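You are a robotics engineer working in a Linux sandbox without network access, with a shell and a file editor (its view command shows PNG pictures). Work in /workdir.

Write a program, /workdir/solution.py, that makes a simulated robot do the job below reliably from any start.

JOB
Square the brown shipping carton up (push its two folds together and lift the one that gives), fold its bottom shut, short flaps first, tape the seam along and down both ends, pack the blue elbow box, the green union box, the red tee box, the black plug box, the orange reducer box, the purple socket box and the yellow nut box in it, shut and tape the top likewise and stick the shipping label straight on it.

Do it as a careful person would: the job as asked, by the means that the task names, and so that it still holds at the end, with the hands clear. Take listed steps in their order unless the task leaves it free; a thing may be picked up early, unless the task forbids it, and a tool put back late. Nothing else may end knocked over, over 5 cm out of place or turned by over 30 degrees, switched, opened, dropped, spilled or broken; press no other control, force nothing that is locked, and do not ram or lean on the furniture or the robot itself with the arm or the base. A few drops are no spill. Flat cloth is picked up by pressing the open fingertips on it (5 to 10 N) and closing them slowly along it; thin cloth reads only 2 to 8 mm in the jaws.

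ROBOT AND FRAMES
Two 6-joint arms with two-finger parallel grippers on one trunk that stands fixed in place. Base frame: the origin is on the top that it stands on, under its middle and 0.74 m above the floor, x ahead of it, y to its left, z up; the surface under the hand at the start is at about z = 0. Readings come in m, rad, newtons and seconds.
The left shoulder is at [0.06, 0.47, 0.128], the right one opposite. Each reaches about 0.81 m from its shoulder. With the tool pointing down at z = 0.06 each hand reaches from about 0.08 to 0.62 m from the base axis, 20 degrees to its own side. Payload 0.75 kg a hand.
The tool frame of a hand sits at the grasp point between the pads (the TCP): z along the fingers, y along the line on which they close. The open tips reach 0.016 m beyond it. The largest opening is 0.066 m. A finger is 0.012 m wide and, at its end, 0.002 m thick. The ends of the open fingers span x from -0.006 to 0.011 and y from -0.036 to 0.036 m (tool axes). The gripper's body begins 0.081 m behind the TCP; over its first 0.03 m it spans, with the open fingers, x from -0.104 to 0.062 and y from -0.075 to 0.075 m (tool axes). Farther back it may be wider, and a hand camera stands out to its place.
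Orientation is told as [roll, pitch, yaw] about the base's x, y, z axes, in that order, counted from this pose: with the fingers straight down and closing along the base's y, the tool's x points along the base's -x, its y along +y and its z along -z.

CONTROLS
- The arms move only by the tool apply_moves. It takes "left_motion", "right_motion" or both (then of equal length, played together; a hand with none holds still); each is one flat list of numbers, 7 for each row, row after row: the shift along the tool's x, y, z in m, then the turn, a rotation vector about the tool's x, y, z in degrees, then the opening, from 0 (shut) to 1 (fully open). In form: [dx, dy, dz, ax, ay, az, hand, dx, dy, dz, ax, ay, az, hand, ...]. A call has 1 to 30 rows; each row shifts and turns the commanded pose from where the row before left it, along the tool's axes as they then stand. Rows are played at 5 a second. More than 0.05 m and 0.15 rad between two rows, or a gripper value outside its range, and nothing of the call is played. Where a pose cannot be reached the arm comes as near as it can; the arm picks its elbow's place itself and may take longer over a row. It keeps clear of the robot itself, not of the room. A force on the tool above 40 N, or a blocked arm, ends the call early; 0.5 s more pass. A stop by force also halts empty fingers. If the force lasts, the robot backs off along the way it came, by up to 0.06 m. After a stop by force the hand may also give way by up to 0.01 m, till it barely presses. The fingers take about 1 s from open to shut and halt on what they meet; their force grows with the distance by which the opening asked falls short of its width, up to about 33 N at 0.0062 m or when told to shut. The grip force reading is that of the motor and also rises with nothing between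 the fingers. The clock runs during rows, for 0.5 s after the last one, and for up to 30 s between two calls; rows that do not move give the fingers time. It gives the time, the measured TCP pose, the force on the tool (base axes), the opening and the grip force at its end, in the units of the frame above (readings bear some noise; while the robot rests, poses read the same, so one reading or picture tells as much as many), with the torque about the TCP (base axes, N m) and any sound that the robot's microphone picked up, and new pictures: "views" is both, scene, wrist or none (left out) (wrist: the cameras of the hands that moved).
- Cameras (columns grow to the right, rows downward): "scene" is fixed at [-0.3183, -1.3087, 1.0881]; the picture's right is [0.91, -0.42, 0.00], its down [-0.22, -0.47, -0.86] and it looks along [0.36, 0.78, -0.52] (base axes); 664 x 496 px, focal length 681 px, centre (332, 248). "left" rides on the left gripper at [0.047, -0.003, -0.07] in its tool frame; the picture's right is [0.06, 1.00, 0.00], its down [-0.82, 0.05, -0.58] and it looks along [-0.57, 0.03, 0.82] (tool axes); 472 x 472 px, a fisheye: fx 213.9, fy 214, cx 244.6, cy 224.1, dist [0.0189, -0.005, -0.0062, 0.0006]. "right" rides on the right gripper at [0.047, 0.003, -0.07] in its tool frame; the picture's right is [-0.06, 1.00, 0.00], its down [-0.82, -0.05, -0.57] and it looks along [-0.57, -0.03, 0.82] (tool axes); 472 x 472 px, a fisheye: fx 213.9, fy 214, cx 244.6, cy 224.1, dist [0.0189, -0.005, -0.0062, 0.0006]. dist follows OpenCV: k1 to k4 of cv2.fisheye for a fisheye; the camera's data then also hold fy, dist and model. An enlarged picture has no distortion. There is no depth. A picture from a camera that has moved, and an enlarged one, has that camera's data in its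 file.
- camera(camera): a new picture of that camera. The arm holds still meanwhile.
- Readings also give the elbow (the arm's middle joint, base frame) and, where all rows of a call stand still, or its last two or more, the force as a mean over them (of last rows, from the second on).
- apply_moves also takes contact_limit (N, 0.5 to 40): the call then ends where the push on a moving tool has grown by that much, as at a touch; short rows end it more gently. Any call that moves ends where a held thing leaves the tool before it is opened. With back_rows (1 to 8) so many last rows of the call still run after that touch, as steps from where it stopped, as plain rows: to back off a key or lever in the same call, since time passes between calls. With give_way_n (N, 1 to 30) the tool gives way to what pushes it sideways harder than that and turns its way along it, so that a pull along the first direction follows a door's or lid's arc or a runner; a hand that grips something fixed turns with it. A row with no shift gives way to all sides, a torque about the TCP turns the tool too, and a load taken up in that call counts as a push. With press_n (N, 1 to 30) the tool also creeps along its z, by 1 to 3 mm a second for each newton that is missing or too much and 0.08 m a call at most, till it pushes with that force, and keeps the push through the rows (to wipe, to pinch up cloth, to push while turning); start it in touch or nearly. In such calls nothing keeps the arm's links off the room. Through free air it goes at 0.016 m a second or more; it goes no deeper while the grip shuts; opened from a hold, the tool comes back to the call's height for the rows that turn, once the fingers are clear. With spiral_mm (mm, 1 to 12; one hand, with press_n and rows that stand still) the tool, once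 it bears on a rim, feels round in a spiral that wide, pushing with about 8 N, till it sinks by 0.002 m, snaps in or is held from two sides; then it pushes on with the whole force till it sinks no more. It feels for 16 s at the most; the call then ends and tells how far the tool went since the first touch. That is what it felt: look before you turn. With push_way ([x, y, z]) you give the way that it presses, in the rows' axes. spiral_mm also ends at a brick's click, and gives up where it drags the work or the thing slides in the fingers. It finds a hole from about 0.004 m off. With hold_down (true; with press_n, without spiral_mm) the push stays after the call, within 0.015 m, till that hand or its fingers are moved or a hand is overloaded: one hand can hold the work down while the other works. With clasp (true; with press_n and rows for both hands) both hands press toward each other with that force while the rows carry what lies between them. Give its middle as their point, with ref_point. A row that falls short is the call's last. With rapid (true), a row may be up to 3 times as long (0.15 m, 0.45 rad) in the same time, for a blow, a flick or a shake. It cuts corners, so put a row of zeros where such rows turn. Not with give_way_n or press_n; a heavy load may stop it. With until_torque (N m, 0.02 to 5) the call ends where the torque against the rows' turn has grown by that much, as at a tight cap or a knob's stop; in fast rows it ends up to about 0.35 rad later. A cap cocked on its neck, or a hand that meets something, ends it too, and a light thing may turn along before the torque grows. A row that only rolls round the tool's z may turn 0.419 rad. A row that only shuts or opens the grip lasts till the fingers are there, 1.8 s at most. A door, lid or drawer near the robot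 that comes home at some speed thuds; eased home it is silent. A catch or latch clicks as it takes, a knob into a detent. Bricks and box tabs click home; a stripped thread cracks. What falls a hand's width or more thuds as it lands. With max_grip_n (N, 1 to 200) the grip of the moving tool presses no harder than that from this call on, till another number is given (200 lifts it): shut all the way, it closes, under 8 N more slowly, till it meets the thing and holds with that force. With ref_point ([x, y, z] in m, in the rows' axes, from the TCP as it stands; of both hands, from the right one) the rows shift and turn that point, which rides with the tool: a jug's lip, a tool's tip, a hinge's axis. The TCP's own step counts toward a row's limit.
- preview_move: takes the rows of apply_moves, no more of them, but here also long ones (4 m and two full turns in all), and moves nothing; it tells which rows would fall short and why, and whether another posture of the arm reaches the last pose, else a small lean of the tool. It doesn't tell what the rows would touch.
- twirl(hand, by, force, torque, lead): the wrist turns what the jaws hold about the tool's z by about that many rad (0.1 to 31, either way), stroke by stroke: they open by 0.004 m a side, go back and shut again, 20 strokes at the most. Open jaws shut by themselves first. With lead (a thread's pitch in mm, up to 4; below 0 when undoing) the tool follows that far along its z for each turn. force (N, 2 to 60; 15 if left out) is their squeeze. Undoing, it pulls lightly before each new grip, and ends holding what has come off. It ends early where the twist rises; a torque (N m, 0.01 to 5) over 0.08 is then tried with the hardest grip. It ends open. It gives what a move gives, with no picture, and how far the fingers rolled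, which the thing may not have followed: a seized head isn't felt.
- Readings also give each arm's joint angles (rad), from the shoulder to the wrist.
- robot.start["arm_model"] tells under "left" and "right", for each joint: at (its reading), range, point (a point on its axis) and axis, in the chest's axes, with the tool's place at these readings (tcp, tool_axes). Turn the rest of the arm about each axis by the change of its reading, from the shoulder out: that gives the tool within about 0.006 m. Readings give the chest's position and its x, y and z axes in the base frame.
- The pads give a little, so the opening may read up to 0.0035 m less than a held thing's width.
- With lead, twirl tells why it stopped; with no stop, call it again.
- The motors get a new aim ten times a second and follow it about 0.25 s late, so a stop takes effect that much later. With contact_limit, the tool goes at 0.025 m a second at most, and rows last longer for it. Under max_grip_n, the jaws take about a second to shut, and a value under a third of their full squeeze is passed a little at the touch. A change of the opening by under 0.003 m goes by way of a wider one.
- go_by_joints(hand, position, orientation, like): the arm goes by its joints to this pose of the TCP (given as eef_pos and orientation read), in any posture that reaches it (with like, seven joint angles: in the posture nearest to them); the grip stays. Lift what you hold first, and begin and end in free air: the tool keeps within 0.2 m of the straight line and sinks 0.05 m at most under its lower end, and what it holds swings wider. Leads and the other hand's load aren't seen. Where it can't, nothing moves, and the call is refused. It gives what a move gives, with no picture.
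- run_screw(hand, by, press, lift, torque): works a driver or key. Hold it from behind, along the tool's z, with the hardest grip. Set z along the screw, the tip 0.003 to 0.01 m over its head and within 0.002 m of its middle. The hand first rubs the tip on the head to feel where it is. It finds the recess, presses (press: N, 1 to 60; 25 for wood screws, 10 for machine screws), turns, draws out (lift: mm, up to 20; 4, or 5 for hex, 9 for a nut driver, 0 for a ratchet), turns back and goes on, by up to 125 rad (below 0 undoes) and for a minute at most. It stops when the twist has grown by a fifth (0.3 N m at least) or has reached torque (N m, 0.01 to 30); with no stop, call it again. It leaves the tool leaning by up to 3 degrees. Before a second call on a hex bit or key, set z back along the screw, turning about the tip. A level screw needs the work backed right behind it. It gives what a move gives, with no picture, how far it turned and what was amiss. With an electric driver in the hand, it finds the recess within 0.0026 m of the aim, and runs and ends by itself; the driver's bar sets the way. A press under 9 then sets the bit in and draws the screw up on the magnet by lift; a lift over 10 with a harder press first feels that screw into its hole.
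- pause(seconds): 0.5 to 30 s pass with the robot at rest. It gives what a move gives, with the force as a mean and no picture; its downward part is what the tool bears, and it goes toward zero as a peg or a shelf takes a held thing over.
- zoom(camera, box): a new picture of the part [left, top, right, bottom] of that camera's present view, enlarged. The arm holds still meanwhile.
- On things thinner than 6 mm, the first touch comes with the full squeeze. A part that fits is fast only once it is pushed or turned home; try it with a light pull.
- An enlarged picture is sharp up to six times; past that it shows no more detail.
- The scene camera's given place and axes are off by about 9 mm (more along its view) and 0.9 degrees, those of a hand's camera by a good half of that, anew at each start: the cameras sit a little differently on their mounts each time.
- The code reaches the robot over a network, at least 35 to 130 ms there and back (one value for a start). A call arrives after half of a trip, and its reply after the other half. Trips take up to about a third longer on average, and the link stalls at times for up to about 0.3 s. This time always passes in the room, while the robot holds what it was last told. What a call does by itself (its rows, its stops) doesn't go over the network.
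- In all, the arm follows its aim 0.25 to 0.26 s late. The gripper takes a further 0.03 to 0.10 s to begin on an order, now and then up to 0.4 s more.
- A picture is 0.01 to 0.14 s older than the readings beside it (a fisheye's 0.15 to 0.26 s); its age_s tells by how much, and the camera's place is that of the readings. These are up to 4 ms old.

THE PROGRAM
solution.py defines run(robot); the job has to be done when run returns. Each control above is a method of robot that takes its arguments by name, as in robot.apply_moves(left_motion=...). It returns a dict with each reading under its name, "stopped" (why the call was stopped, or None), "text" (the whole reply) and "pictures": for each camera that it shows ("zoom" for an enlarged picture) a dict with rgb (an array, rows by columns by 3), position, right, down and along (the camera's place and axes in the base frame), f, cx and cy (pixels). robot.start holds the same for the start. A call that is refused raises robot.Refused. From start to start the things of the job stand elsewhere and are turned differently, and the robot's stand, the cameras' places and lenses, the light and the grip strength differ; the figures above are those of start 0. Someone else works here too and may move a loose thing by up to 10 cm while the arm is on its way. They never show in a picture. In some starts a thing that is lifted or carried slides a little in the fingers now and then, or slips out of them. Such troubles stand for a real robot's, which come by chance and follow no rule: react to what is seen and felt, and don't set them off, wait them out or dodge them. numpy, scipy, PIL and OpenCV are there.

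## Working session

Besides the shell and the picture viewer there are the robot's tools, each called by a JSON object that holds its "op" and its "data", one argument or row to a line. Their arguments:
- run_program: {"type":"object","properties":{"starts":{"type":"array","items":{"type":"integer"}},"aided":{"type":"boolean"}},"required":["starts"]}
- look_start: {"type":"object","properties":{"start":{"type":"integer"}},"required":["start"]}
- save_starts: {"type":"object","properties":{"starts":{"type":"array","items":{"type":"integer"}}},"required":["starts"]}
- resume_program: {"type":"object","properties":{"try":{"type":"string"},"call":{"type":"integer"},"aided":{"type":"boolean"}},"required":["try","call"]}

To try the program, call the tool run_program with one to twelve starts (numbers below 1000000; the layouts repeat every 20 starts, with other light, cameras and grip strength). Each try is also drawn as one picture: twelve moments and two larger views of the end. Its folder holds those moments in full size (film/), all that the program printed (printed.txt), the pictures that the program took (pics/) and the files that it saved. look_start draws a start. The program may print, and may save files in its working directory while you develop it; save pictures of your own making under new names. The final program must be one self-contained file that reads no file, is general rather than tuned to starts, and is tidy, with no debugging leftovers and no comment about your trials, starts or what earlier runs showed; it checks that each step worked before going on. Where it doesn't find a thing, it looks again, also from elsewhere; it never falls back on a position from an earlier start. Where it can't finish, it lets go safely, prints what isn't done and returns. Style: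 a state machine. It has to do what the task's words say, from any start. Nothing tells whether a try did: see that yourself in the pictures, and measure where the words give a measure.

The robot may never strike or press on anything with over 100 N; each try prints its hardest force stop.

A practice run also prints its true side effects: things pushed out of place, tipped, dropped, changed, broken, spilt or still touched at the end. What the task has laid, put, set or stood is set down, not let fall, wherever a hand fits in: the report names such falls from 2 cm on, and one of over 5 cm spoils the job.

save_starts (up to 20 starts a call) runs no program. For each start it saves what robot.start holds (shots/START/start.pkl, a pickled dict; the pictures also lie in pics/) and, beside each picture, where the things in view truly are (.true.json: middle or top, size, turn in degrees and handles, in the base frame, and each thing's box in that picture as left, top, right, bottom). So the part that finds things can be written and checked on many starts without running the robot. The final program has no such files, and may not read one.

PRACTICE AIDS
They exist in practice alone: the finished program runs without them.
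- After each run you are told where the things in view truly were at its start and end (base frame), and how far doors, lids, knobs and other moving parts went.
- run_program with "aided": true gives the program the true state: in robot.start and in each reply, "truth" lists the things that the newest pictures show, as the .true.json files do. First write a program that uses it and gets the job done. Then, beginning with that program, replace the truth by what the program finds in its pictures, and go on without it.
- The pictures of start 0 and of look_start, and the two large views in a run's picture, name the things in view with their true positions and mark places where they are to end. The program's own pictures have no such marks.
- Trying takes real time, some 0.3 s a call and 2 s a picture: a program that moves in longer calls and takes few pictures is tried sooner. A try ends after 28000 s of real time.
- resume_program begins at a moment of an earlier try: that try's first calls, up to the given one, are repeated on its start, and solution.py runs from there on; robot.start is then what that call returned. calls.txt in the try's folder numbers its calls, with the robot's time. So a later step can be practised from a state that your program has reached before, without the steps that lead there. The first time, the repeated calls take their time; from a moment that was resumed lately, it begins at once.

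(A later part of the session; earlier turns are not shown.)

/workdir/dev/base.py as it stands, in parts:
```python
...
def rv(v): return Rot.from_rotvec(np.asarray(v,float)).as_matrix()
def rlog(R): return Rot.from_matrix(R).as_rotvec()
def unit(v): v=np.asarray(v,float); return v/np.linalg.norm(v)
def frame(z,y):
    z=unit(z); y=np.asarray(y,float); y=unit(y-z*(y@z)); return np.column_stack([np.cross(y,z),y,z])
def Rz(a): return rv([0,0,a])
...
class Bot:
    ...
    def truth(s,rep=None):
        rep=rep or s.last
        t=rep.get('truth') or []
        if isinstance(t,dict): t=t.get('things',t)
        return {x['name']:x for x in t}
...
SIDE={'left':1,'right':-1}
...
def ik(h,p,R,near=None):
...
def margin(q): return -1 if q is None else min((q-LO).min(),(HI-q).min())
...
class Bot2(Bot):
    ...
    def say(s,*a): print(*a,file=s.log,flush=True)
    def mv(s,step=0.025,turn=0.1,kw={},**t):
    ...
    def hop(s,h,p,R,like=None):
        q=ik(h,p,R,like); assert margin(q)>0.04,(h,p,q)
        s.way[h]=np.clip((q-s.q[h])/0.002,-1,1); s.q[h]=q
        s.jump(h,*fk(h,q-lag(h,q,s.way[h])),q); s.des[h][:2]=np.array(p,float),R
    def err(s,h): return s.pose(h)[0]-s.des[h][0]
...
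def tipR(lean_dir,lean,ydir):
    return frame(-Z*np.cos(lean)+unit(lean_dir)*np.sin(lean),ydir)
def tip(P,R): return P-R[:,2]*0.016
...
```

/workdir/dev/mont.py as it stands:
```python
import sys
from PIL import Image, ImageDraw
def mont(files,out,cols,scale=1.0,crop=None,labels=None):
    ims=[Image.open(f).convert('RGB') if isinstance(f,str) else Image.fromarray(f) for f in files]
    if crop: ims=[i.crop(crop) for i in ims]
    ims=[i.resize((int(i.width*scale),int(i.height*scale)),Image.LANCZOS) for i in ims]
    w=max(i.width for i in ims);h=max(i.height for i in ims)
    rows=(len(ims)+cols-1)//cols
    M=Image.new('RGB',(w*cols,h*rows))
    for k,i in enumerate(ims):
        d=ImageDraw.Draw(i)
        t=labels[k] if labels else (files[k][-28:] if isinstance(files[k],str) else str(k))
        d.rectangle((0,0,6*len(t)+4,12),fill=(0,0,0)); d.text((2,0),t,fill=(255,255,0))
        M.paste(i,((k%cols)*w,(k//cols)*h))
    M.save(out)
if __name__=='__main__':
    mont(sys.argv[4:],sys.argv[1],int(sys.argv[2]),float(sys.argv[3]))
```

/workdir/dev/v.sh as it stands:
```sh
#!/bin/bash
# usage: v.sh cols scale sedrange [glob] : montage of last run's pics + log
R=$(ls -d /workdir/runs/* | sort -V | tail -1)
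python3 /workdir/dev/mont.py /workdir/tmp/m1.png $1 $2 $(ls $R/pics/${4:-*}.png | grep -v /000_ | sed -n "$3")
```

View /workdir/tmp/m1.png

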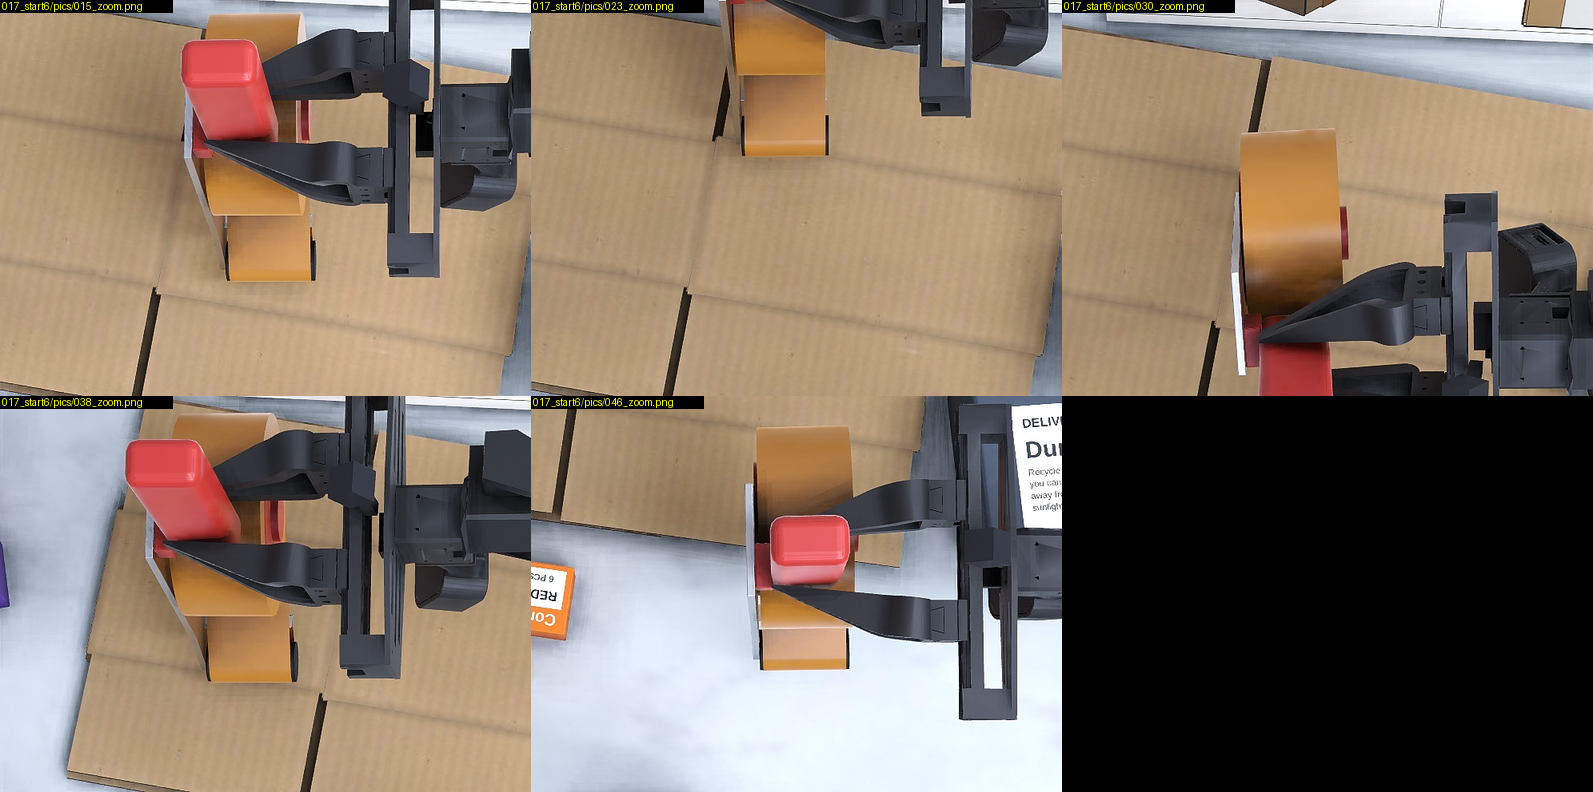

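```bash
cd /workdir
cat dev/e3.py dev/a2.py dev/a3.py
```

```text
def run(robot):
    b=Bot(robot); T=b.truth(); c=T['brown shipping carton']
    rng=np.random.default_rng(int(c['centre'][0]*1000)); log=[]; pics=[]
    u=Rz(c['yaw']*D)@np.array([1.,0,0]); M=np.array(c['centre'])+0.075*u
    b.go(left=([0.3,0.47,0.3],),right=([0.3,-0.47,0.3],))
    for h in ('right','left'):
        s=SIDE[h]; n=0
        while n<14:
            p=np.array([rng.uniform(0.18,0.42),s*rng.uniform(0.0,0.25),rng.uniform(0.12,0.33)])
            R=rv([rng.uniform(-0.2,1.1)*-s,rng.uniform(-0.7,0.5),0])@Rz(rng.uniform(-2,2))@R0
            q=ik(h,p,R)
            if margin(q)<0.15 or abs(q[4])<0.4: continue
            cp=p+R@np.array([0.047,0,-0.07]); al=R@np.array([-0.57,0,0.82])
            if unit(M-cp)@al<0.85 or (p+R@np.array([-0.104,0,-0.1]))[2]<0.12 or (p+R@np.array([-0.104,0,-0.1]))[0]>0.48: continue
            try: b.jump(h,p,R,q)
            except robot.Refused as e: continue
            n+=1
            for k in range(3):
                q0=ik(h,*b.cmd[h][:2],q)
                dq=rng.choice([-1,1],6)*rng.uniform(0.06,0.1,6)*[1,0.8,0.8,1,1,1]
                p1,R1=fk(h,q+dq*(0.5 if k%2 else -0.5) if k else q+dq)
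                try: b.go(**{h:(p1,R1)})
                except RuntimeError: continue
                log.append((h,q0,ik(h,p1,R1,q),{k:v for k,v in b.last.items() if k not in('pictures','truth')}))
            r=robot.pause(seconds=0.5)
            pic=robot.camera(camera=h)['pictures'][h]
            pics.append((h,{k:v for k,v in r.items() if k not in('pictures','truth')},pic))
        b.jump(h,[0.3,0.47*s,0.3],R0)
    pickle.dump((log,pics,robot.start['truth']),open('cal.pkl','wb'))
import sys; sys.path.insert(0,'/workdir/dev')
from base import *
from mont import mont
from scipy.optimize import least_squares
from scipy.ndimage import map_coordinates, gaussian_filter
def segs(tr):
    T={t['name']:t for t in tr}; c=T['brown shipping carton']; R=Rz(c['yaw']*D); o=np.array([*c['centre'][:2],0])
    S=[]
    def poly(P,closed=True):
        for i in range(len(P)): S.append((P[i],P[(i+1)%len(P)],np.mean(P,0)))
    poly([o+R@np.array(p) for p in [(-0.11,-0.124,0.006),(0.26,-0.124,0.009),(0.26,0.124,0.009),(-0.11,0.124,0.006)]])
    B=[]
    for n,t in T.items():
        if n.endswith('box'):
            B.append(np.array([np.array(t['centre'])+Rz(t['yaw']*D)@(np.array([i,j,k])*[0.03,0.021,0.018]) for i in(-1,1) for j in(-1,1) for k in (-1,1)]))
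    return S,B
def moved(c,x):
    d=dict(c); R=rv(x[:3]); d['position']=c['position']+x[3:6]
    for k in('right','down','along'): d[k]=R@c[k]
    return d
def samples(c,S,B):
    P=[];Tn=[];Cn=[]
    S=list(S)
    for b in B:
        uv=project(c,b); hull=cv2.convexHull(uv.astype('f4'),returnPoints=False)[:,0]
        for i in range(len(hull)): S.append((b[hull[i]],b[hull[(i+1)%len(hull)]],b.mean(0)))
    for a,b,m in S:
        n=max(2,int(np.linalg.norm(b-a)/0.012))
        for t in (np.arange(n)+0.5)/n: P.append(a+(b-a)*t); Tn.append(unit(b-a)); Cn.append(m)
    return np.array(P),np.array(Tn),np.array(Cn)
def fit(c,S,B):
    rgb=c['rgb'].astype('f4'); sat=(rgb.max(2)-rgb.min(2))
    rb=np.abs(rgb[...,0]-rgb[...,2]-np.median((rgb[...,0]-rgb[...,2])[rgb.min(2)>130]))
    f=gaussian_filter(rb,0.7); val=cv2.erode((rgb.max(2)>60).astype('u1'),np.ones((5,5)))
    x=np.zeros(6)
    for w in (25,20,12,8,5,3,3):
        d=moved(c,x); P,Tn,Cn=samples(d,S,B); u=project(d,P); t=project(d,P+Tn*0.001)-u; t/=np.linalg.norm(t,axis=1)[:,None]; n=np.c_[t[:,1],-t[:,0]]
        n*=np.sign(((u-project(d,Cn))*n).sum(1))[:,None]
        s=np.arange(-w,w+.01,0.25); q=u[:,None]+n[:,None]*s[None,:,None]-0.5
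        pr=map_coordinates(f,[q[...,1],q[...,0]],order=1); ok=map_coordinates(val,[q[...,1],q[...,0]],order=0)
        g=-np.gradient(pr,axis=1)*4*ok; k=g.argmax(1); good=(g.max(1)>7)&(k>0)&(k<len(s)-1)
        tg=u+n*s[k][:,None]
        r=least_squares(lambda y:np.r_[((project(moved(c,y),P[good])-tg[good])*n[good]).sum(1),y[3:]*30],x,loss='cauchy',f_scale=max(0.5,w/5),x_scale=[1,1,1,.3,.3,.3]); x=r.x
    return x,np.median(np.abs(r.fun)),good.sum(),np.linalg.inv(r.jac.T@r.jac)*0.25
if __name__=='__main__':
    res={};ims=[]
    for st in (12,7,14):
        log,pics,tr=pickle.load(open(f'/workdir/runs/005_start{st}/cal.pkl','rb')); S,B=segs(tr); res[st]=[]
        for i,(h,r,c) in enumerate(pics):
            x,e,n,cov=fit(c,S,B); res[st].append((h,r,{k:v for k,v in c.items() if k!='rgb'},x,e,n,cov))
            p=np.array(r[h+'_eef_pos']); tcp=c['position']+x[3:]+rv(x[:3])@(p-c['position'])-p
            R=rpy2R(r[h+'_orientation'])
            if st==12: print(st,h[0],'rot(tool)',np.degrees(R.T@x[:3]).round(1),'rot',np.degrees(x[:3]).round(1),'tcp',(tcp*1000).round(),'e %.2f'%e,n,'sd',(np.sqrt(np.diag(cov))[3:]*1000).round(1))
            if st==12 and i%5==0:
                im=c['rgb'].copy()
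                for cc,col in((c,(255,0,0)),(moved(c,x),(0,255,0))):
                    for u in project(cc,samples(cc,S,B)[0]): cv2.circle(im,(int(u[0]),int(u[1])),1,col,-1)
                ims.append(im)
    mont(ims,'/workdir/tmp/m1.png',3,1.0); pickle.dump(res,open('/workdir/tmp/pnp.pkl','wb'))
import sys; sys.path.insert(0,'/workdir/dev')
from base import *
from scipy.optimize import least_squares
res=pickle.load(open('/workdir/tmp/pnp.pkl','rb'))
def torques(h,q):
    p,R,pts,ax=fk(h,q,True); S,E,W=pts[0],pts[2],pts[3]
    ms=[(0.8,(S+E)/2,1),(0.7,(E+W)/2,2),(0.9,W+R@np.array([-0.01,0,0.08]),5)]
    return np.array([sum(np.cross(c-pts[j],[0,0,-9.81*m])@ax[j] for m,c,l in ms if l>=j) for j in range(6)])
def build(h,r,c,x):
    q=q_read(h,r[h+'_joint angles']); p,R=np.array(r[h+'_eef_pos']),rpy2R(r[h+'_orientation']); q=ik(h,p,R,q)
    Rc=np.c_[c['right'],c['down'],c['along']]
    return dict(h=h,q=q,tau=torques(h,q),mp=R.T@(c['position']-p),mR=R.T@Rc,P=c['position']+x[3:],Rc=rv(x[:3])@Rc)
for mode in ('off','off+base','off+flex'):
  print(mode)
  for st in res:
    for H in SIDE:
        L=[build(h,r,c,x) for h,r,c,x,e,n,cov in res[st] if h==H and n>70]
        def f(y,prior=True):
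            o=[]
            for d in L:
                q=d['q']+y[:6]
                if 'flex' in mode: q=q+y[12:18]*np.tanh(d['tau']/0.05)
                p,R=fk(H,q)
                if 'base' in mode: Rb=rv(y[12:15]); p=shoulder(H)+Rb@(p-shoulder(H))+y[15:18]*0.3; R=Rb@R
                P=p+R@(d['mp']+y[6:9]); Rc=R@rv(y[9:12])@d['mR']
                o+= [*((P-d['P'])/0.004),*(rlog(Rc@d['Rc'].T)/0.012)]
            return np.r_[o,y[:6]/0.06,y[6:9]/0.004,y[9:12]/0.01,y[12:]/0.04] if prior else np.array(o).reshape(-1,6)
        r=least_squares(f,np.zeros(18),loss='cauchy',f_scale=1.5); y=r.x; e=f(y,False)
        print(st,H[0],len(L),'off',np.degrees(y[:6]).round(1),'mount',(y[6:9]*1000).round(),np.degrees(y[9:12]).round(1),'x',np.degrees(y[12:]).round(1) if mode!='off' else '','res mm %.1f deg %.2f'%(np.median(np.linalg.norm(e[:,:3],axis=1))*4,np.median(np.linalg.norm(e[:,3:],axis=1))*0.69))
```

```bash
cd /workdir; python3 dev/a3.py 2>&1 | cut -c1-200; python3 - <<'E'
import pickle,numpy as np
np.set_printoptions(precision=4,suppress=True,linewidth=200)
s=pickle.load(open('shots/12/start.pkl','rb'))
print([k for k in s])
for h in ('left','right'):
    print(s['arm_model'][h])
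E
```

```text
off
12 l 14 off [ 2.7  2.  -2.  -4.9  1.6  1.5] mount [-6. -4. -8.] [-0.4  0.7  0.1] x  res mm 8.6 deg 1.03
12 r 12 off [-1.1 -0.6  1.   0.7  1.1  0.6] mount [-2. -6.  9.] [-0.4  0.1  0.1] x  res mm 5.8 deg 1.26
7 l 14 off [ 0.5  1.  -0.9 -1.1  1.  -0.3] mount [-10.  -0.  10.] [ 0.1 -0.1 -0. ] x  res mm 4.4 deg 0.85
7 r 14 off [-0.8 -1.5  2.3  0.9 -1.9  0.4] mount [ 1. -0.  3.] [-0.1  0.5  0. ] x  res mm 8.9 deg 1.26
14 l 14 off [ 0.2  1.3 -1.4  0.6  1.2 -0.6] mount [ 6. -2. -6.] [0.2 0.3 0. ] x  res mm 3.5 deg 0.71
14 r 13 off [-0.6 -2.   1.6  0.7  0.3  2.4] mount [-5. -2.  7.] [ 0.6 -0.1  0.1] x  res mm 7.0 deg 0.91
off+base
12 l 14 off [ 0.9  1.7 -0.6 -3.3  0.7  0.5] mount [-2. -4.  0.] [-0.2 -0.3  0.1] x [-0.7  2.2  0.4  1.2  0.5  3.2] res mm 5.3 deg 0.62
12 r 12 off [-0.4 -0.6  0.8 -0.7  1.6  1.4] mount [-1. -3.  1.] [0.1 0.3 0.1] x [ 1.8  0.8 -0.2  0.6  0.4 -3.3] res mm 4.5 deg 0.59
7 l 14 off [ 0.5 -0.6 -0.2 -1.   0.7 -0.1] mount [-10.  -1.  12.] [-0.  -0.1  0. ] x [ 0.9  1.1  0.2 -0.1 -0.5  0.7] res mm 4.3 deg 0.76
7 r 14 off [ 0.6 -0.9  0.5 -0.2 -0.5  2.5] mount [1. 2. 2.] [-0.1  0.2  0. ] x [ 0.9  0.2  0.3  1.7 -1.2 -2.4] res mm 7.3 deg 0.74
14 l 14 off [ 0.1 -0.1 -0.5  0.9  0.4 -0.3] mount [ 6. -2. -4.] [0.2 0.2 0. ] x [ 0.7  1.3  0.   0.1 -0.2  1.2] res mm 3.1 deg 0.37
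14 r 13 off [-0.2 -2.8  1.2  0.1  0.9  2.6] mount [-2. -1.  0.] [ 0.6 -0.2  0.1] x [ 0.1  0.9 -0.1  0.6  0.4 -2.2] res mm 5.2 deg 0.64
off+flex
12 l 14 off [ 2.7  1.4 -1.3 -4.7  1.5  2. ] mount [-5. -4. -9.] [-0.3  0.9  0.1] x [-0.   0.6 -0.6 -0.1  0.   1.3] res mm 8.5 deg 0.91
12 r 12 off [-1.  -0.2  0.9  0.5  0.5  0.7] mount [-1. -5.  4.] [-0.4  0.1  0.1] x [-0.  -0.1  0.4 -0.4 -0.3 -1.4] res mm 5.3 deg 0.94
7 l 14 off [ 0.5  0.7 -0.6 -1.2  0.9 -0.2] mount [-9. -1. 10.] [0.2 0.  0. ] x [ 0.   0.3 -0.3  0.2  0.3  0.5] res mm 4.8 deg 0.79
7 r 14 off [-0.8 -1.   1.8  1.1 -0.9  0.5] mount [ 0. -0.  2.] [0.1 0.4 0. ] x [-0.  -0.4  0.7  0.2 -1.5 -0.2] res mm 8.8 deg 0.81
14 l 14 off [ 0.2  0.8 -1.1  0.4  1.4 -0.5] mount [ 6. -2. -5.] [0.2 0.3 0. ] x [-0.   0.4 -0.5  0.2  0.   0.7] res mm 3.6 deg 0.66
14 r 13 off [-0.6 -1.4  1.1  0.7  0.4  2.3] mount [-5. -2.  7.] [ 0.6 -0.   0.1] x [-0.  -0.6  0.5  0.3 -0.3  0. ] res mm 6.2 deg 0.81
['stopped', 'text', 'time_s', 'left_eef_pos', 'left_orientation', 'left_contact_force', 'left_ft_torque', 'left_width', 'left_grasp_force', 'left_joint angles', 'left_elbow', 'right_eef_pos', 'right_orientation', 'right_contact_force', 'right_ft_torque', 'right_width', 'right_grasp_force', 'right_joint angles', 'right_elbow', 'chest position', 'chest axes', 'pictures', 'arm_model']
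{'at': [0.07575, -0.25726, 0.0, 1.55893, 0.00244, 1.84848, 0.07645], 'range': [[-3.05433, 3.05433], [-1.81514, 1.22173], [0.0, 0.0], [0.03491, 3.10669], [-3.05433, 3.05433], [-1.8326, 2.19911], [-3.05433, 3.05433]], 'point': [[0.06, 0.47, -0.048], [0.06, 0.47, 0.0], [0.06, 0.47, 0.0], [0.0413, 0.4714, 0.3053], [0.2335, 0.4568, 0.3585], [0.3297, 0.4495, 0.3851], [0.3288, 0.4493, 0.2804]], 'axis': [[0.0, 0.0, -1.0], [0.0757, 0.9971, 0.0], [0.0, 0.0, 0.0], [0.0757, 0.9971, 0.0], [-0.9612, 0.073, -0.266], [0.0764, 0.9971, -0.0024], [0.0086, 0.0018, 1.0]], 'slides': [False, False, False, False, False, False, False], 'tcp': [0.328, 0.4492, 0.1854], 'tool_axes': [[-1.0, -0.0008, 0.0078], [-0.0008, 1.0, -0.0017], [-0.0078, -0.0018, -1.0]]}
{'at': [0.00175, -0.06807, 0.0, 1.7291, -0.00105, 1.49156, -0.00314], 'range': [[-3.05433, 3.05433], [-1.81514, 1.22173], [0.0, 0.0], [0.03491, 3.10669], [-3.05433, 3.05433], [-1.8326, 2.19911], [-3.05433, 3.05433]], 'point': [[0.06, -0.47, -0.048], [0.06, -0.47, 0.0], [0.06, -0.47, 0.0], [0.099, -0.4699, 0.3034], [0.2982, -0.4696, 0.2854], [0.3978, -0.4694, 0.2763], [0.3966, -0.4696, 0.1716]], 'axis': [[0.0, 0.0, 1.0], [-0.0017, 1.0, 0.0], [0.0, 0.0, 0.0], [-0.0017, 1.0, 0.0], [0.9959, 0.0017, -0.0902], [-0.0018, 1.0, -0.0011], [-0.0111, -0.0011, -0.9999]], 'slides': [False, False, False, False, False, False, False], 'tcp': [0.3957, -0.4697, 0.0766], 'tool_axes': [[-0.9999, -0.0041, 0.0103], [-0.0041, 1.0, -0.0011], [-0.0103, -0.0011, -0.9999]]}
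```

```bash
cd /workdir; cat > dev/cartlib.py <<'E'
import os,copy
from scipy.optimize import least_squares
PRE='brown shipping carton'
def corners(a):
    d=np.array([np.cos(a),0,np.sin(a)]); A=np.array([-0.11,0,0.002]); B=-A*[1,0,-1]
    return A,B,B+0.15*d,A+0.15*d
def cmodel(a):
    A,B,C,Dd=corners(a); v=np.array([0,1.,0]); M={}
    for n,(p,q,h) in dict(front=(A,B,.0505),right=(B,C,.047),back=(C,Dd,.0505),left=(Dd,A,.047)).items():
        t=unit(q-p); out=np.array([t[2],0,-t[0]]); m=(p+q)/2+0.002*out
        M[f' {n} top flap','pivot']=m+h*v; M[f' {n} bottom flap','pivot']=m-h*v; M[f' {n} wall','centre']=m
    M['','centre']=np.zeros(3); M[' inside','top']=np.array([0,-0.044,0.077])
    M[' right wall','pivot']=B; M[' left wall','pivot']=A; M[' back wall','pivot']=C
    return M
class Carton:
    def __init__(s,b): s.b=b; s.R=None; s.a=2*D; s.flap={}
    def true(s,look=None):
        T=s.b.truth(s.b.r.camera(camera=look)) if look else s.b.truth()
        for n,t in T.items():
            if n.endswith('wall'): s.a=(180-t['now'] if 'back' in n else t['now'])*D
            if n.endswith('flap'): s.flap[n[22:-5]]=t['now']
        M=cmodel(s.a); L=[(m,np.array(T[PRE+n][k])) for (n,k),m in M.items() if PRE+n in T]
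        if s.R is None: s.R=Rz(T[PRE]['yaw']*D); s.p=np.array(T[PRE]['centre'])
        if len(L)<2: return s
        X,Y=np.array([l[0] for l in L]),np.array([l[1] for l in L])
        def res(w):
            R=rv(w[:3])@s.R; e=[*((X@R.T+w[3:]-Y).ravel()/0.0007),*w[:3]]
            if PRE in T: c=T[PRE]; e+=[(np.degrees(np.arccos(np.clip(R[2,2],-1,1)))-c['tilt'])/0.5*(c['tilt']>3),np.hypot(R[0,0],R[1,0])*np.sin(np.arctan2(R[1,0],R[0,0])-c['yaw']*D)/0.006]
            return e
        r=least_squares(res,np.r_[0,0,0,s.p]); s.R=rv(r.x[:3])@s.R; s.p=r.x[3:]; s.fit=(len(L),round(float(np.abs(r.fun).max()),1)); return s
    def w(s,P): return s.p+s.R@P
    def cs(s): return [s.w(c) for c in corners(s.a)]
    def mid(s): return np.mean(s.cs(),0)
    def log(s,tag='',look=None):
        s.true(look); b=s.b; T=b.truth()
        b.say(tag,'#%d'%b.r._n,'mid',(s.mid()*1000).round().astype(int),'u%.0f/%.0f'%(np.degrees(np.arctan2(s.R[1,0],s.R[0,0])),np.degrees(np.arcsin(s.R[2,0]))),'v',s.R[:,1].round(2),'a%.0f'%(s.a/D),' '.join('%s%s%d'%(n[22],n.split()[4][0].upper(),t['now']) for n,t in sorted(T.items()) if n.endswith('flap') and abs(t['now'])>1.5),'|',' '.join('%s%s F%s'%(h[0],(b.err(h)*1000).round().astype(int),np.round(b.last[h+'_contact_force']).astype(int)) for h in SIDE),b.last['stopped'] or '')
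def save(b,c,name,**more):
    n=b.r._n; pickle.dump((b.cmd,b.des,b.q,b.way,b.sc,{k:v for k,v in c.__dict__.items() if k!='b'},more),open(name+'.pkl','wb')); b.say('SAVED',name,n-1)
def load(b,c,path):
    b.cmd,b.des,b.q,b.way,b.sc,d,more=pickle.load(open('/workdir/runs/'+path+'.pkl','rb')); c.__dict__.update(d); return more
FLIP=np.diag([-1.,-1,1])
def best(h,poses):
    out=[]
    for F in (np.eye(3),FLIP):
        for w in (0,1):
            q=ik(h,poses[0][0],poses[0][1]@F)
            if q is None: continue
            if w: q=ik(h,poses[0][0],poses[0][1]@F,q+[0,0,0,np.pi*(1 if q[3]<0 else -1),-2*q[4],np.pi*(1 if q[5]<0 else -1)])
            q0=q; m=9
            for p,R in poses:
                n=ik(h,p,R@F,q)
                if n is None or np.abs(n-q).max()>1.5: m=-9; break
                q=n; m=min(m,margin(q),abs(q[4])+0.1)
            out.append((m,F,q0))
    return max(out,key=lambda t:t[0])
def aim(az,pitch): return np.array([np.cos(az*D)*np.cos(pitch*D),np.sin(az*D)*np.cos(pitch*D),-np.sin(pitch*D)])
def square(b,c):
    c.true('scene'); u=c.R[:,0]*[1,1,0]; A,B,C,_=[p*[1,1,0] for p in c.cs()]
    RL,RR=tipR(u,30*D,-u),tipR(-u,35*D,-u)
    b.mv(left=[(None,None,0)],right=[(None,None,0)])
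    b.hop('left',tip(A-0.015*u+0.08*Z,RL),RL); b.hop('right',tip(C+0.025*u+0.08*Z,RR),RR)
    b.mv(left=[(tip(A-0.012*u+0.02*Z,RL),),(tip(A-0.012*u-0.002*Z,RL),)],right=[(tip(C+0.03*u+0.02*Z,RR),),(tip(C+0.03*u-0.005*Z,RR),)])
    z0=b.err('right')[2]-0.005
    for hz in (0.007,0.009,0.005):
        b.mv(right=[(tip(C+0.03*u+0.025*Z,RR),),(tip(C+0.03*u+(z0+hz)*Z,RR),)])
        for d,z in ((-0.005,0),(-0.015,0.0),(-0.02,0.015),(-0.026,0.025),(-0.032,0.035),(-0.04,0.045)):
            b.mv(right=[(tip(C+d*u+(z0+hz+z)*Z,RR),)],step=0.005)
            if c.true().a>8*D: break
        if c.a>8*D: break
        b.mv(right=[(tip(C-0.01*u+(z0+hz)*Z,RR),),(tip(C+0.03*u+(z0+hz)*Z,RR),)],step=0.01)
    c.log('pop'); B=c.cs()[1]*[1,1,0]
    arc=lambda a,r=0.14:(tip(B+r*(np.cos(a*D)*u+np.sin(a*D)*Z),RR),)
    b.mv(right=[arc(a) for a in (30,45,60,75,82)],step=0.01); c.log('up')
    b.mv(right=[arc(60),arc(40),(arc(40)[0]+0.05*u+0.03*Z,)],step=0.015)
    b.mv(left=[(b.des['left'][0]+0.15*Z-0.02*u,)],right=[(b.des['right'][0]+0.08*Z+0.1*u,)]); c.log('free','scene')
E
cat > dev/e6.py <<'E'
def standup(b,c):
    u,v=c.R[:,0],c.R[:,1]; A,B,C,Dd=c.cs(); G=Dd+0.045*u-0.095*v+0.002*Z
    z=unit(unit(u+v)*np.cos(25*D)-Z*np.sin(25*D)); R=frame(z,Z); Rf=frame(unit(u+v),Z)
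    E=(A+C)/2*[1,1,0]+0.127*v; g=G-E; E1=np.array([0.245,0.02,0.0])
    path=[(G-0.07*z,R),(G,R)]
    for k in range(1,10):
        t=k/9; Q=rv(-u*t*np.pi/2); Rk=R@rv(rlog(R.T@Rf)*min(1,t*3))
        path.append((E+(E1-E)*t+0.02*Z+Q@g,Q@Rk))
    m,F,q=best('left',path); b.say('margin',m,F[0,0],q); path=[(p,R@F) for p,R in path]
    b.mv(left=[(None,None,0.8)])
    b.hop('left',path[0][0]+0.06*Z,path[0][1],q); b.mv(left=path[:2]); c.log('at','scene'); b.r.camera(camera='left')
    b.mv(left=[(None,None,0),(None,None,0)]); c.log('pinch','scene')
    b.mv(left=path[2:5]); c.log('third','scene')
    b.mv(left=path[5:]); c.log('hang','scene')
    p,R=path[-1]; b.mv(left=[(p-0.022*Z,)],step=0.01); c.log('down','scene')
    b.mv(left=[(None,None,0.7),(None,None,0.7),(p-0.07*R[:,2]+0.03*Z,)]); c.log('stands','scene')
def run(robot):
    b=Bot2(robot); c=Carton(b)
    square(b,c); save(b,c,'sq')
    standup(b,c); save(b,c,'up')
E
cat dev/base.py dev/cartlib.py dev/e6.py > solution.py
```

```text
(no output)
```

{"op": "run_program", "data": {
  "starts": [4],
  "aided": true
}}

```text
start 4: the program crashed; ended at 32 s after 23 calls; force stops 1, the hardest at 40 N; side effects: none; picture: runs/018_start4/film.png
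truly, at the start (base frame, m): brown shipping carton middle [0.308, 0.052, 0.002], turned -83.0 degrees; blue elbow box middle [0.357, 0.365, 0.018], turned 173.0 degrees; brown shipping carton inside top [0.263, 0.047, 0.079], turned -83.0 degrees; green union box middle [0.259, 0.45, 0.018], turned -59.0 degrees; red tee box middle [0.125, 0.249, 0.018], turned -162.0 degrees; black plug box middle [0.062, 0.328, 0.018], turned -2.0 degrees; orange reducer box middle [0.221, 0.338, 0.018], turned -26.0 degrees; purple socket box middle [0.484, 0.371, 0.018], turned -23.0 degrees; yellow nut box middle [0.349, 0.243, 0.018], turned 74.0 degrees; shipping label middle [0.102, -0.268, 0.075], turned -58.0 degrees; red tape gun middle [0.375, -0.471, 0.029], turned -7.0 degrees; label feeder middle [0.124, -0.254, 0.038], turned -58.0 degrees; brown shipping carton right wall middle [0.329, -0.132, 0.004], turned to 2.0 degrees (shut 90.0, open 0.0); brown shipping carton right top flap middle [0.413, -0.122, 0.004], turned to -0.0 degrees (shut 90.0, open 0.0); brown shipping carton right bottom flap middle [0.245, -0.141, 0.004], turned to -0.0 degrees (shut 90.0, open 0.0); brown shipping carton back wall middle [0.325, -0.097, 0.011], turned to 178.0 degrees (shut 90.0, open 0.0)
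truly, at the end (base frame, m): brown shipping carton middle [0.33, 0.062, 0.002], turned -85.0 degrees; blue elbow box middle [0.357, 0.365, 0.018], turned 173.0 degrees; brown shipping carton inside top [0.285, 0.059, 0.079], turned -85.0 degrees; green union box middle [0.259, 0.45, 0.018], turned -59.0 degrees; red tee box middle [0.125, 0.249, 0.018], turned -162.0 degrees; black plug box middle [0.062, 0.328, 0.018], turned -2.0 degrees; orange reducer box middle [0.221, 0.338, 0.018], turned -26.0 degrees; purple socket box middle [0.484, 0.371, 0.018], turned -23.0 degrees; yellow nut box middle [0.349, 0.243, 0.018], turned 74.0 degrees; shipping label middle [0.102, -0.268, 0.075], turned -58.0 degrees; brown shipping carton back bottom flap middle [0.253, -0.093, 0.023], turned to 0.2 degrees (shut 90.0, open 0.0); brown shipping carton right bottom flap middle [0.26, -0.129, 0.011], turned to -0.0 degrees (shut 90.0, open 0.0); brown shipping carton back wall middle [0.342, -0.086, 0.023], turned to 173.3 degrees (shut 90.0, open 0.0); brown shipping carton front bottom flap middle [0.241, 0.055, 0.002], turned to 0.1 degrees (shut 90.0, open 0.0); brown shipping carton right wall middle [0.345, -0.122, 0.011], turned to 6.7 degrees (shut 90.0, open 0.0); label feeder middle [0.124, -0.254, 0.038], turned -58.0 degrees
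truly, parts that move: brown shipping carton right wall turns from 90 (shut) to 0 (open) degrees: 2 at the start, 2 to 78.7 on the way, 6.7 at the end; brown shipping carton right top flap turns from 90 (shut) to 0 (open) degrees: -0 at the start, -0 to -0 on the way, -0 at the end; brown shipping carton right bottom flap turns from 90 (shut) to 0 (open) degrees: -0 at the start, -0 to -0 on the way, -0 at the end; brown shipping carton back wall turns from 90 (shut) to 0 (open) degrees: 178 at the start, 101.3 to 178 on the way, 173.3 at the end; brown shipping carton left wall turns from 90 (shut) to 0 (open) degrees: 2 at the start, 2 to 78.7 on the way, 12.8 at the end; brown shipping carton left bottom flap turns from 90 (shut) to 0 (open) degrees: 0 at the start, 0 to 0 on the way, 0 at the end; brown shipping carton left top flap turns from 90 (shut) to 0 (open) degrees: 0 at the start, 0 to 0 on the way, 0 at the end; brown shipping carton front bottom flap turns from 90 (shut) to 0 (open) degrees: 0 at the start, 0 to 0.1 on the way, 0.1 at the end
STOP stopped in row 6 (left hand): the force on the tool passed its limit at 40 N (the readings are from after the stop); the commanded pose is now the measured one
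Traceback (most recent call last):
  File "solution.py", line 266, in run
    standup(b,c); save(b,c,'up')
    ~~~~~~~^^^^^
  File "solution.py", line 260, in standup
    b.mv(left=path[5:]); c.log('hang','scene')
    ~~~~^^^^^^^^^^^^^^^
  File "solution.py", line 144, in mv
    if margin(q)<0.04: raise RuntimeError(f'ik {h} {p} {q}')
                       ^^^^^^^^^^^^^^^^^^^^^^^^^^^^^^^^^^^^^
RuntimeError: ik left [ 0.2361 -0.1129  0.197 ] None
```

```bash
cd /workdir; cat runs/018_start4/log.txt | cut -c1-220; dev/v.sh 4 0.7 '2,20p'
```

```text
pop #11 mid [318 -22  19] u-83/-1 v [0.99 0.13 0.01] a10  | l[-1  2  3] F[-2  9 17] r[  6 -12  -5] F[  1 -16  -8] 
up #12 mid [309  44  91] u-83/-9 v [0.99 0.12 0.03] a79  | l[-1  2  3] F[-1  5 14] r[ 4 -2  5] F[ -8 -11   2] 
free #15 mid [307 -12 -12] u-89/-33 v [1.   0.02 0.  ] a25  | l[ 0  1 -1] F[ 1  0 -8] r[-1  0 -1] F[ 1  2 -8] 
SAVED sq 14
margin -9 1.0 [-1.5775  0.325   1.954   1.2067  0.6662 -0.2607]
at #19 mid [326 -26  25] u-84/-1 v [0.99 0.11 0.08] a13  | l[0 0 0] F[-1 -3  3] r[ 0 -1  1] F[-2 -2 -1] stopped in row 6 (left hand): the force on the tool passed its limit at 40 N (the readings are from after the stop);
pinch #22 mid [336 -12  12] u-85/-0 v [1.   0.09 0.  ] a6  | l[-1  1  2] F[  0 -11  -6] r[ 0 -1  1] F[-2 -1 -2] 
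third #24 mid [336 -12  13] u-85/-0 v [1.   0.08 0.  ] a7  | l[-1  3 11] F[ 2 17 -2] r[ 0 -1  1] F[-2 -1 -1] 
```

View /workdir/tmp/m1.png

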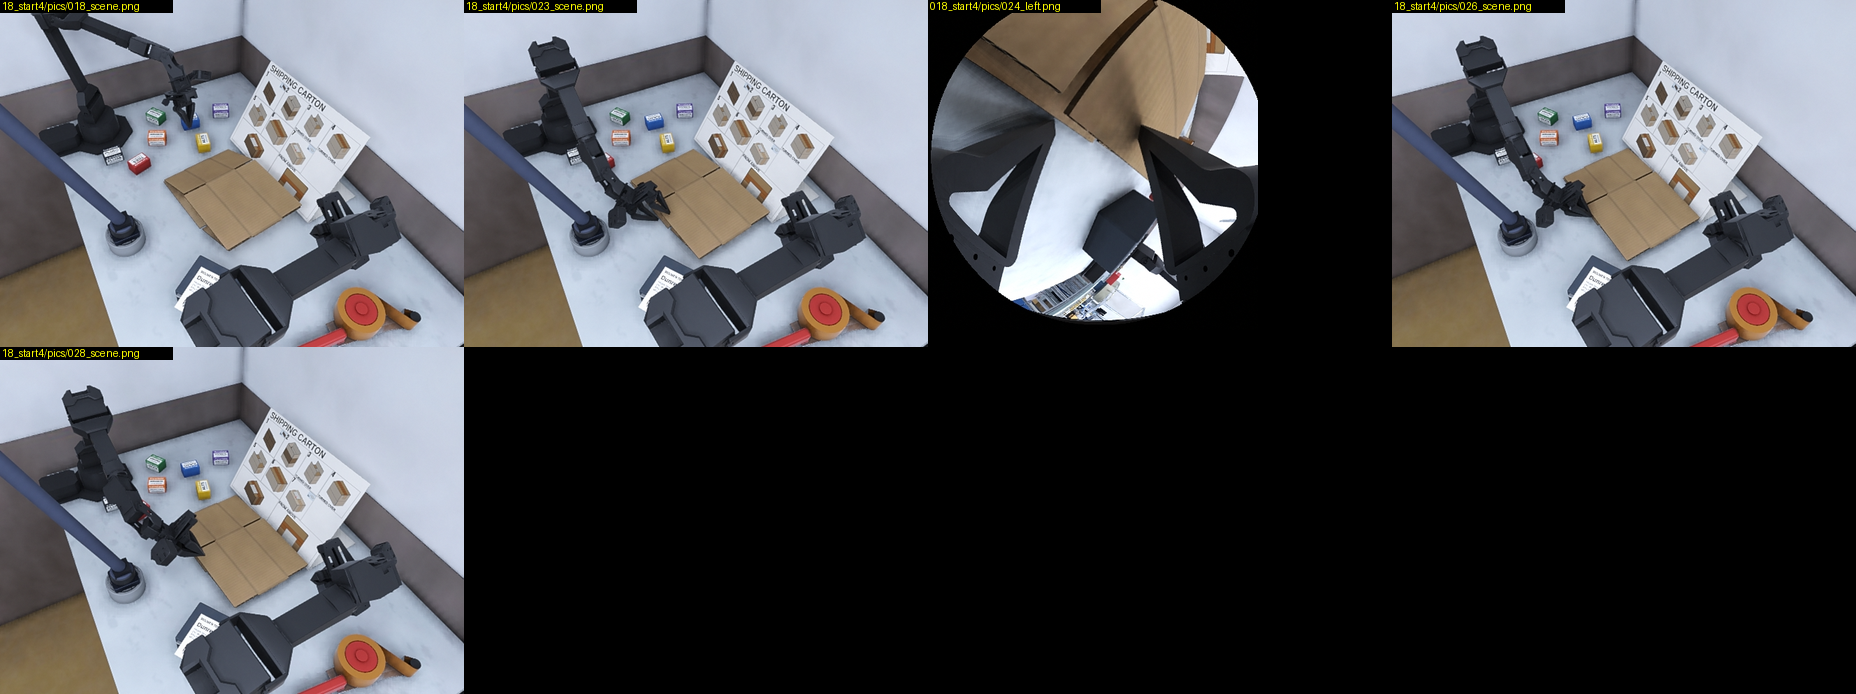

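```bash
cd /workdir; cat > tmp/t.py <<'E'
import json,numpy as np,glob,collections
np.set_printoptions(precision=4,suppress=True)
A=collections.defaultdict(list)
for s in range(20):
    T={}
    for k in ('scene','left','right'):
        for t in json.load(open(f'shots/{s}/pics/000_{k}.true.json'))['things']: T.setdefault(t['name'],t)
    c=T['brown shipping carton']; a=np.radians(c['yaw']); R=np.array([[np.cos(a),-np.sin(a),0],[np.sin(a),np.cos(a),0],[0,0,1]])
    for n,t in T.items():
        if n.startswith('brown'):
            for k in ('pivot','centre','top'):
                if k in t: A[n[21:],k].append(R.T@(np.array(t[k])-c['centre']))
            if 'axis' in t: A[n[21:],'axis'].append(R.T@np.array(t['axis']))
for k in sorted(A): print(k,len(A[k]),np.mean(A[k],0))
E
python3 tmp/t.py
```

```text
('', 'centre') 20 [0. 0. 0.]
(' back bottom flap', 'axis') 4 [ 1.0013 -0.0007  0.    ]
(' back bottom flap', 'centre') 4 [ 0.1497 -0.089   0.009 ]
(' back bottom flap', 'pivot') 4 [ 0.1497 -0.0509  0.009 ]
(' back top flap', 'axis') 5 [-1.0008  0.0001  0.    ]
(' back top flap', 'centre') 5 [0.15   0.0888 0.009 ]
(' back top flap', 'pivot') 5 [0.15   0.0507 0.009 ]
(' back wall', 'axis') 7 [-0.001  -1.0003  0.    ]
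(' back wall', 'centre') 7 [ 0.1498 -0.0004  0.009 ]
(' back wall', 'pivot') 7 [ 0.2598 -0.0006  0.007 ]
(' front bottom flap', 'axis') 9 [-1.0002  0.0024  0.    ]
(' front bottom flap', 'centre') 9 [-0.0002 -0.0888  0.    ]
(' front bottom flap', 'pivot') 9 [-0.0001 -0.0507  0.    ]
(' front top flap', 'axis') 6 [ 0.9989 -0.0025  0.    ]
(' front top flap', 'centre') 6 [0.0002 0.0886 0.    ]
(' front top flap', 'pivot') 6 [0.0001 0.0506 0.    ]
(' inside', 'top') 20 [-0.0001 -0.0448  0.077 ]
(' left bottom flap', 'axis') 17 [ 0.9999 -0.0014  0.03  ]
(' left bottom flap', 'centre') 17 [-0.0355 -0.0848  0.006 ]
(' left bottom flap', 'pivot') 17 [-0.0353 -0.0468  0.006 ]
(' left top flap', 'axis') 10 [-0.9988  0.004  -0.03  ]
(' left top flap', 'centre') 10 [-0.0348  0.085   0.006 ]
(' left top flap', 'pivot') 10 [-0.0349  0.0468  0.006 ]
(' left wall', 'axis') 19 [-0.0015 -0.9999  0.    ]
(' left wall', 'centre') 19 [-0.0351 -0.0001  0.006 ]
(' left wall', 'pivot') 19 [ 0.0399 -0.0002  0.007 ]
(' right bottom flap', 'axis') 1 [-0.9972  0.0015 -0.03  ]
(' right bottom flap', 'centre') 1 [ 0.1839 -0.0861  0.002 ]
(' right bottom flap', 'pivot') 1 [ 0.1845 -0.0478  0.002 ]
(' right top flap', 'axis') 5 [1.     0.0028 0.03  ]
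(' right top flap', 'centre') 5 [0.1848 0.0847 0.002 ]
(' right top flap', 'pivot') 5 [0.185  0.0467 0.002 ]
(' right wall', 'axis') 2 [ 0.003  -1.0002  0.    ]
(' right wall', 'centre') 2 [ 0.1854 -0.0002  0.002 ]
(' right wall', 'pivot') 2 [ 0.11   -0.0004  0.002 ]
```

```bash
cd /workdir; sed -i "s/M\[' left wall','pivot'\]=A/M[' left wall','pivot']=Dd/" dev/cartlib.py
python3 - <<'E'
s=open('/workdir/dev/e6.py').read()
s=s.replace("    square(b,c); save(b,c,'sq')\n","    load(b,c,'018_start4/sq'); c.R=None; c.log('','scene'); b.say(c.fit)\n")
open('/workdir/dev/e6.py','w').write(s)
E
cat dev/base.py dev/cartlib.py dev/e6.py > solution.py; sed -n 12,17p runs/018_start4/calls.txt
```

```text
12 20.9 s apply_moves
13 23.0 s apply_moves
14 23.1 s camera
15 24.8 s apply_moves
16 27.2 s go_by_joints
17 29.2 s apply_moves
```

{"op": "resume_program", "data": {
  "try": "018_start4",
  "call": 14,
  "aided": true
}}

```text
start 4: the program ran to its end; ended at 41 s after 16 calls; force stops 0; side effects: none; picture: runs/019_start4/film.png
truly, at the start (base frame, m): brown shipping carton middle [0.308, 0.052, 0.002], turned -83.0 degrees; blue elbow box middle [0.357, 0.365, 0.018], turned 173.0 degrees; brown shipping carton inside top [0.263, 0.047, 0.079], turned -83.0 degrees; green union box middle [0.259, 0.45, 0.018], turned -59.0 degrees; red tee box middle [0.125, 0.249, 0.018], turned -162.0 degrees; black plug box middle [0.062, 0.328, 0.018], turned -2.0 degrees; orange reducer box middle [0.221, 0.338, 0.018], turned -26.0 degrees; purple socket box middle [0.484, 0.371, 0.018], turned -23.0 degrees; yellow nut box middle [0.349, 0.243, 0.018], turned 74.0 degrees; shipping label middle [0.102, -0.268, 0.075], turned -58.0 degrees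; red tape gun middle [0.375, -0.471, 0.029], turned -7.0 degrees; label feeder middle [0.124, -0.254, 0.038], turned -58.0 degrees; brown shipping carton right wall middle [0.329, -0.132, 0.004], turned to 2.0 degrees (shut 90.0, open 0.0); brown shipping carton right top flap middle [0.413, -0.122, 0.004], turned to -0.0 degrees (shut 90.0, open 0.0); brown shipping carton right bottom flap middle [0.245, -0.141, 0.004], turned to -0.0 degrees (shut 90.0, open 0.0); brown shipping carton back wall middle [0.325, -0.097, 0.011], turned to 178.0 degrees (shut 90.0, open 0.0)
truly, at the end (base frame, m): brown shipping carton middle [0.231, 0.081, 0.127], turned -82.0 degrees; blue elbow box middle [0.357, 0.365, 0.018], turned 173.0 degrees; brown shipping carton inside top [0.307, 0.091, 0.171], turned -82.0 degrees; green union box middle [0.259, 0.45, 0.018], turned -59.0 degrees; red tee box middle [0.125, 0.249, 0.018], turned -162.0 degrees; black plug box middle [0.062, 0.328, 0.018], turned -2.0 degrees; orange reducer box middle [0.221, 0.338, 0.018], turned -26.0 degrees; purple socket box middle [0.484, 0.371, 0.018], turned -23.0 degrees; shipping label middle [0.102, -0.268, 0.075], turned -58.0 degrees; brown shipping carton left bottom flap middle [0.262, 0.13, 0.211], turned to -1.3 degrees (shut 90.0, open 0.0); brown shipping carton front bottom flap middle [0.231, 0.081, 0.215], turned to 0.0 degrees (shut 90.0, open 0.0); brown shipping carton back bottom flap middle [0.318, -0.042, 0.215], turned to 1.1 degrees (shut 90.0, open 0.0); brown shipping carton right bottom flap middle [0.288, -0.091, 0.211], turned to -0.0 degrees (shut 90.0, open 0.0); brown shipping carton left wall middle [0.262, 0.13, 0.127], turned to 26.6 degrees (shut 90.0, open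 0.0); brown shipping carton back wall middle [0.319, -0.042, 0.127], turned to 153.4 degrees (shut 90.0, open 0.0); red tape gun middle [0.375, -0.471, 0.029], turned -7.0 degrees
truly, parts that move: brown shipping carton right wall turns from 90 (shut) to 0 (open) degrees: 2 at the start, 2 to 78.2 on the way, 26.6 at the end; brown shipping carton right top flap turns from 90 (shut) to 0 (open) degrees: -0 at the start, -0 to -0 on the way, -0 at the end; brown shipping carton right bottom flap turns from 90 (shut) to 0 (open) degrees: -0 at the start, -0 to -0 on the way, -0 at the end; brown shipping carton back wall turns from 90 (shut) to 0 (open) degrees: 178 at the start, 101.8 to 178 on the way, 153.4 at the end; brown shipping carton left wall turns from 90 (shut) to 0 (open) degrees: 2 at the start, 2 to 78.2 on the way, 26.6 at the end; brown shipping carton left bottom flap turns from 90 (shut) to 0 (open) degrees: 0 at the start, -9.7 to 0 on the way, -1.3 at the end; brown shipping carton left top flap turns from 90 (shut) to 0 (open) degrees: 0 at the start, 0 to 0 on the way, 0 at the end; brown shipping carton front bottom flap turns from 90 (shut) to 0 (open) degrees: 0 at the start, 0 to 0 on the way, 0 at the end
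```

```bash
cd /workdir; R=$(ls -d runs/* | sort -V | tail -1); echo $R; cat $R/log.txt | cut -c1-220; dev/v.sh 4 0.7 '2,20p'
```

```text
runs/019_start4
 #2 mid [314  -4  36] u-84/0 v [0.99 0.11 0.  ] a25  | l[-1  0 -1] F[ 0 -1 -8] r[ 0  0 -1] F[-1  2 -8] 
(8, 0.9)
margin 0.5979771936688494 1.0 [-1.6645  0.2536  2.1463  1.6806  0.8672 -0.7376]
at #6 mid [314  -4  35] u-84/-0 v [0.99 0.11 0.01] a25  | l[ 0  2 -2] F[-2 10  4] r[ 1 -1  1] F[ 0  1 -7] 
pinch #9 mid [314  -2  34] u-90/-12 v [ 1.    0.02 -0.08] a12 bB-9 lB-9 | l[ 1 -1 -1] F[-1 10  4] r[ 1 -1  2] F[ 0  0 -6] 
third #11 mid [283  -7 103] u-87/2 v [ 0.88  0.02 -0.48] a31 bB-1 | l[ 0  0 -2] F[-2 -1 -8] r[ 1 -1  3] F[ 4  1 -2] 
hang #13 mid [284  20 140] u-83/4 v [ 0.05 -0.07 -1.  ] a25 bB-2 | l[1 1 0] F[-9 10 -4] r[ 1 -1  3] F[ 4  2 -2] 
down #15 mid [279  21 128] u-82/0 v [-0.03 -0.01 -1.  ] a26  | l[ 3 -1  6] F[ 5 -6 14] r[ 1 -1  3] F[ 5  0 -3] 
stands #17 mid [275  20 127] u-82/-0 v [ 0.  0. -1.] a27  | l[ 1  2 -2] F[ 0  0 -8] r[ 1 -1  4] F[ 4  0 -1] 
SAVED up 16
```

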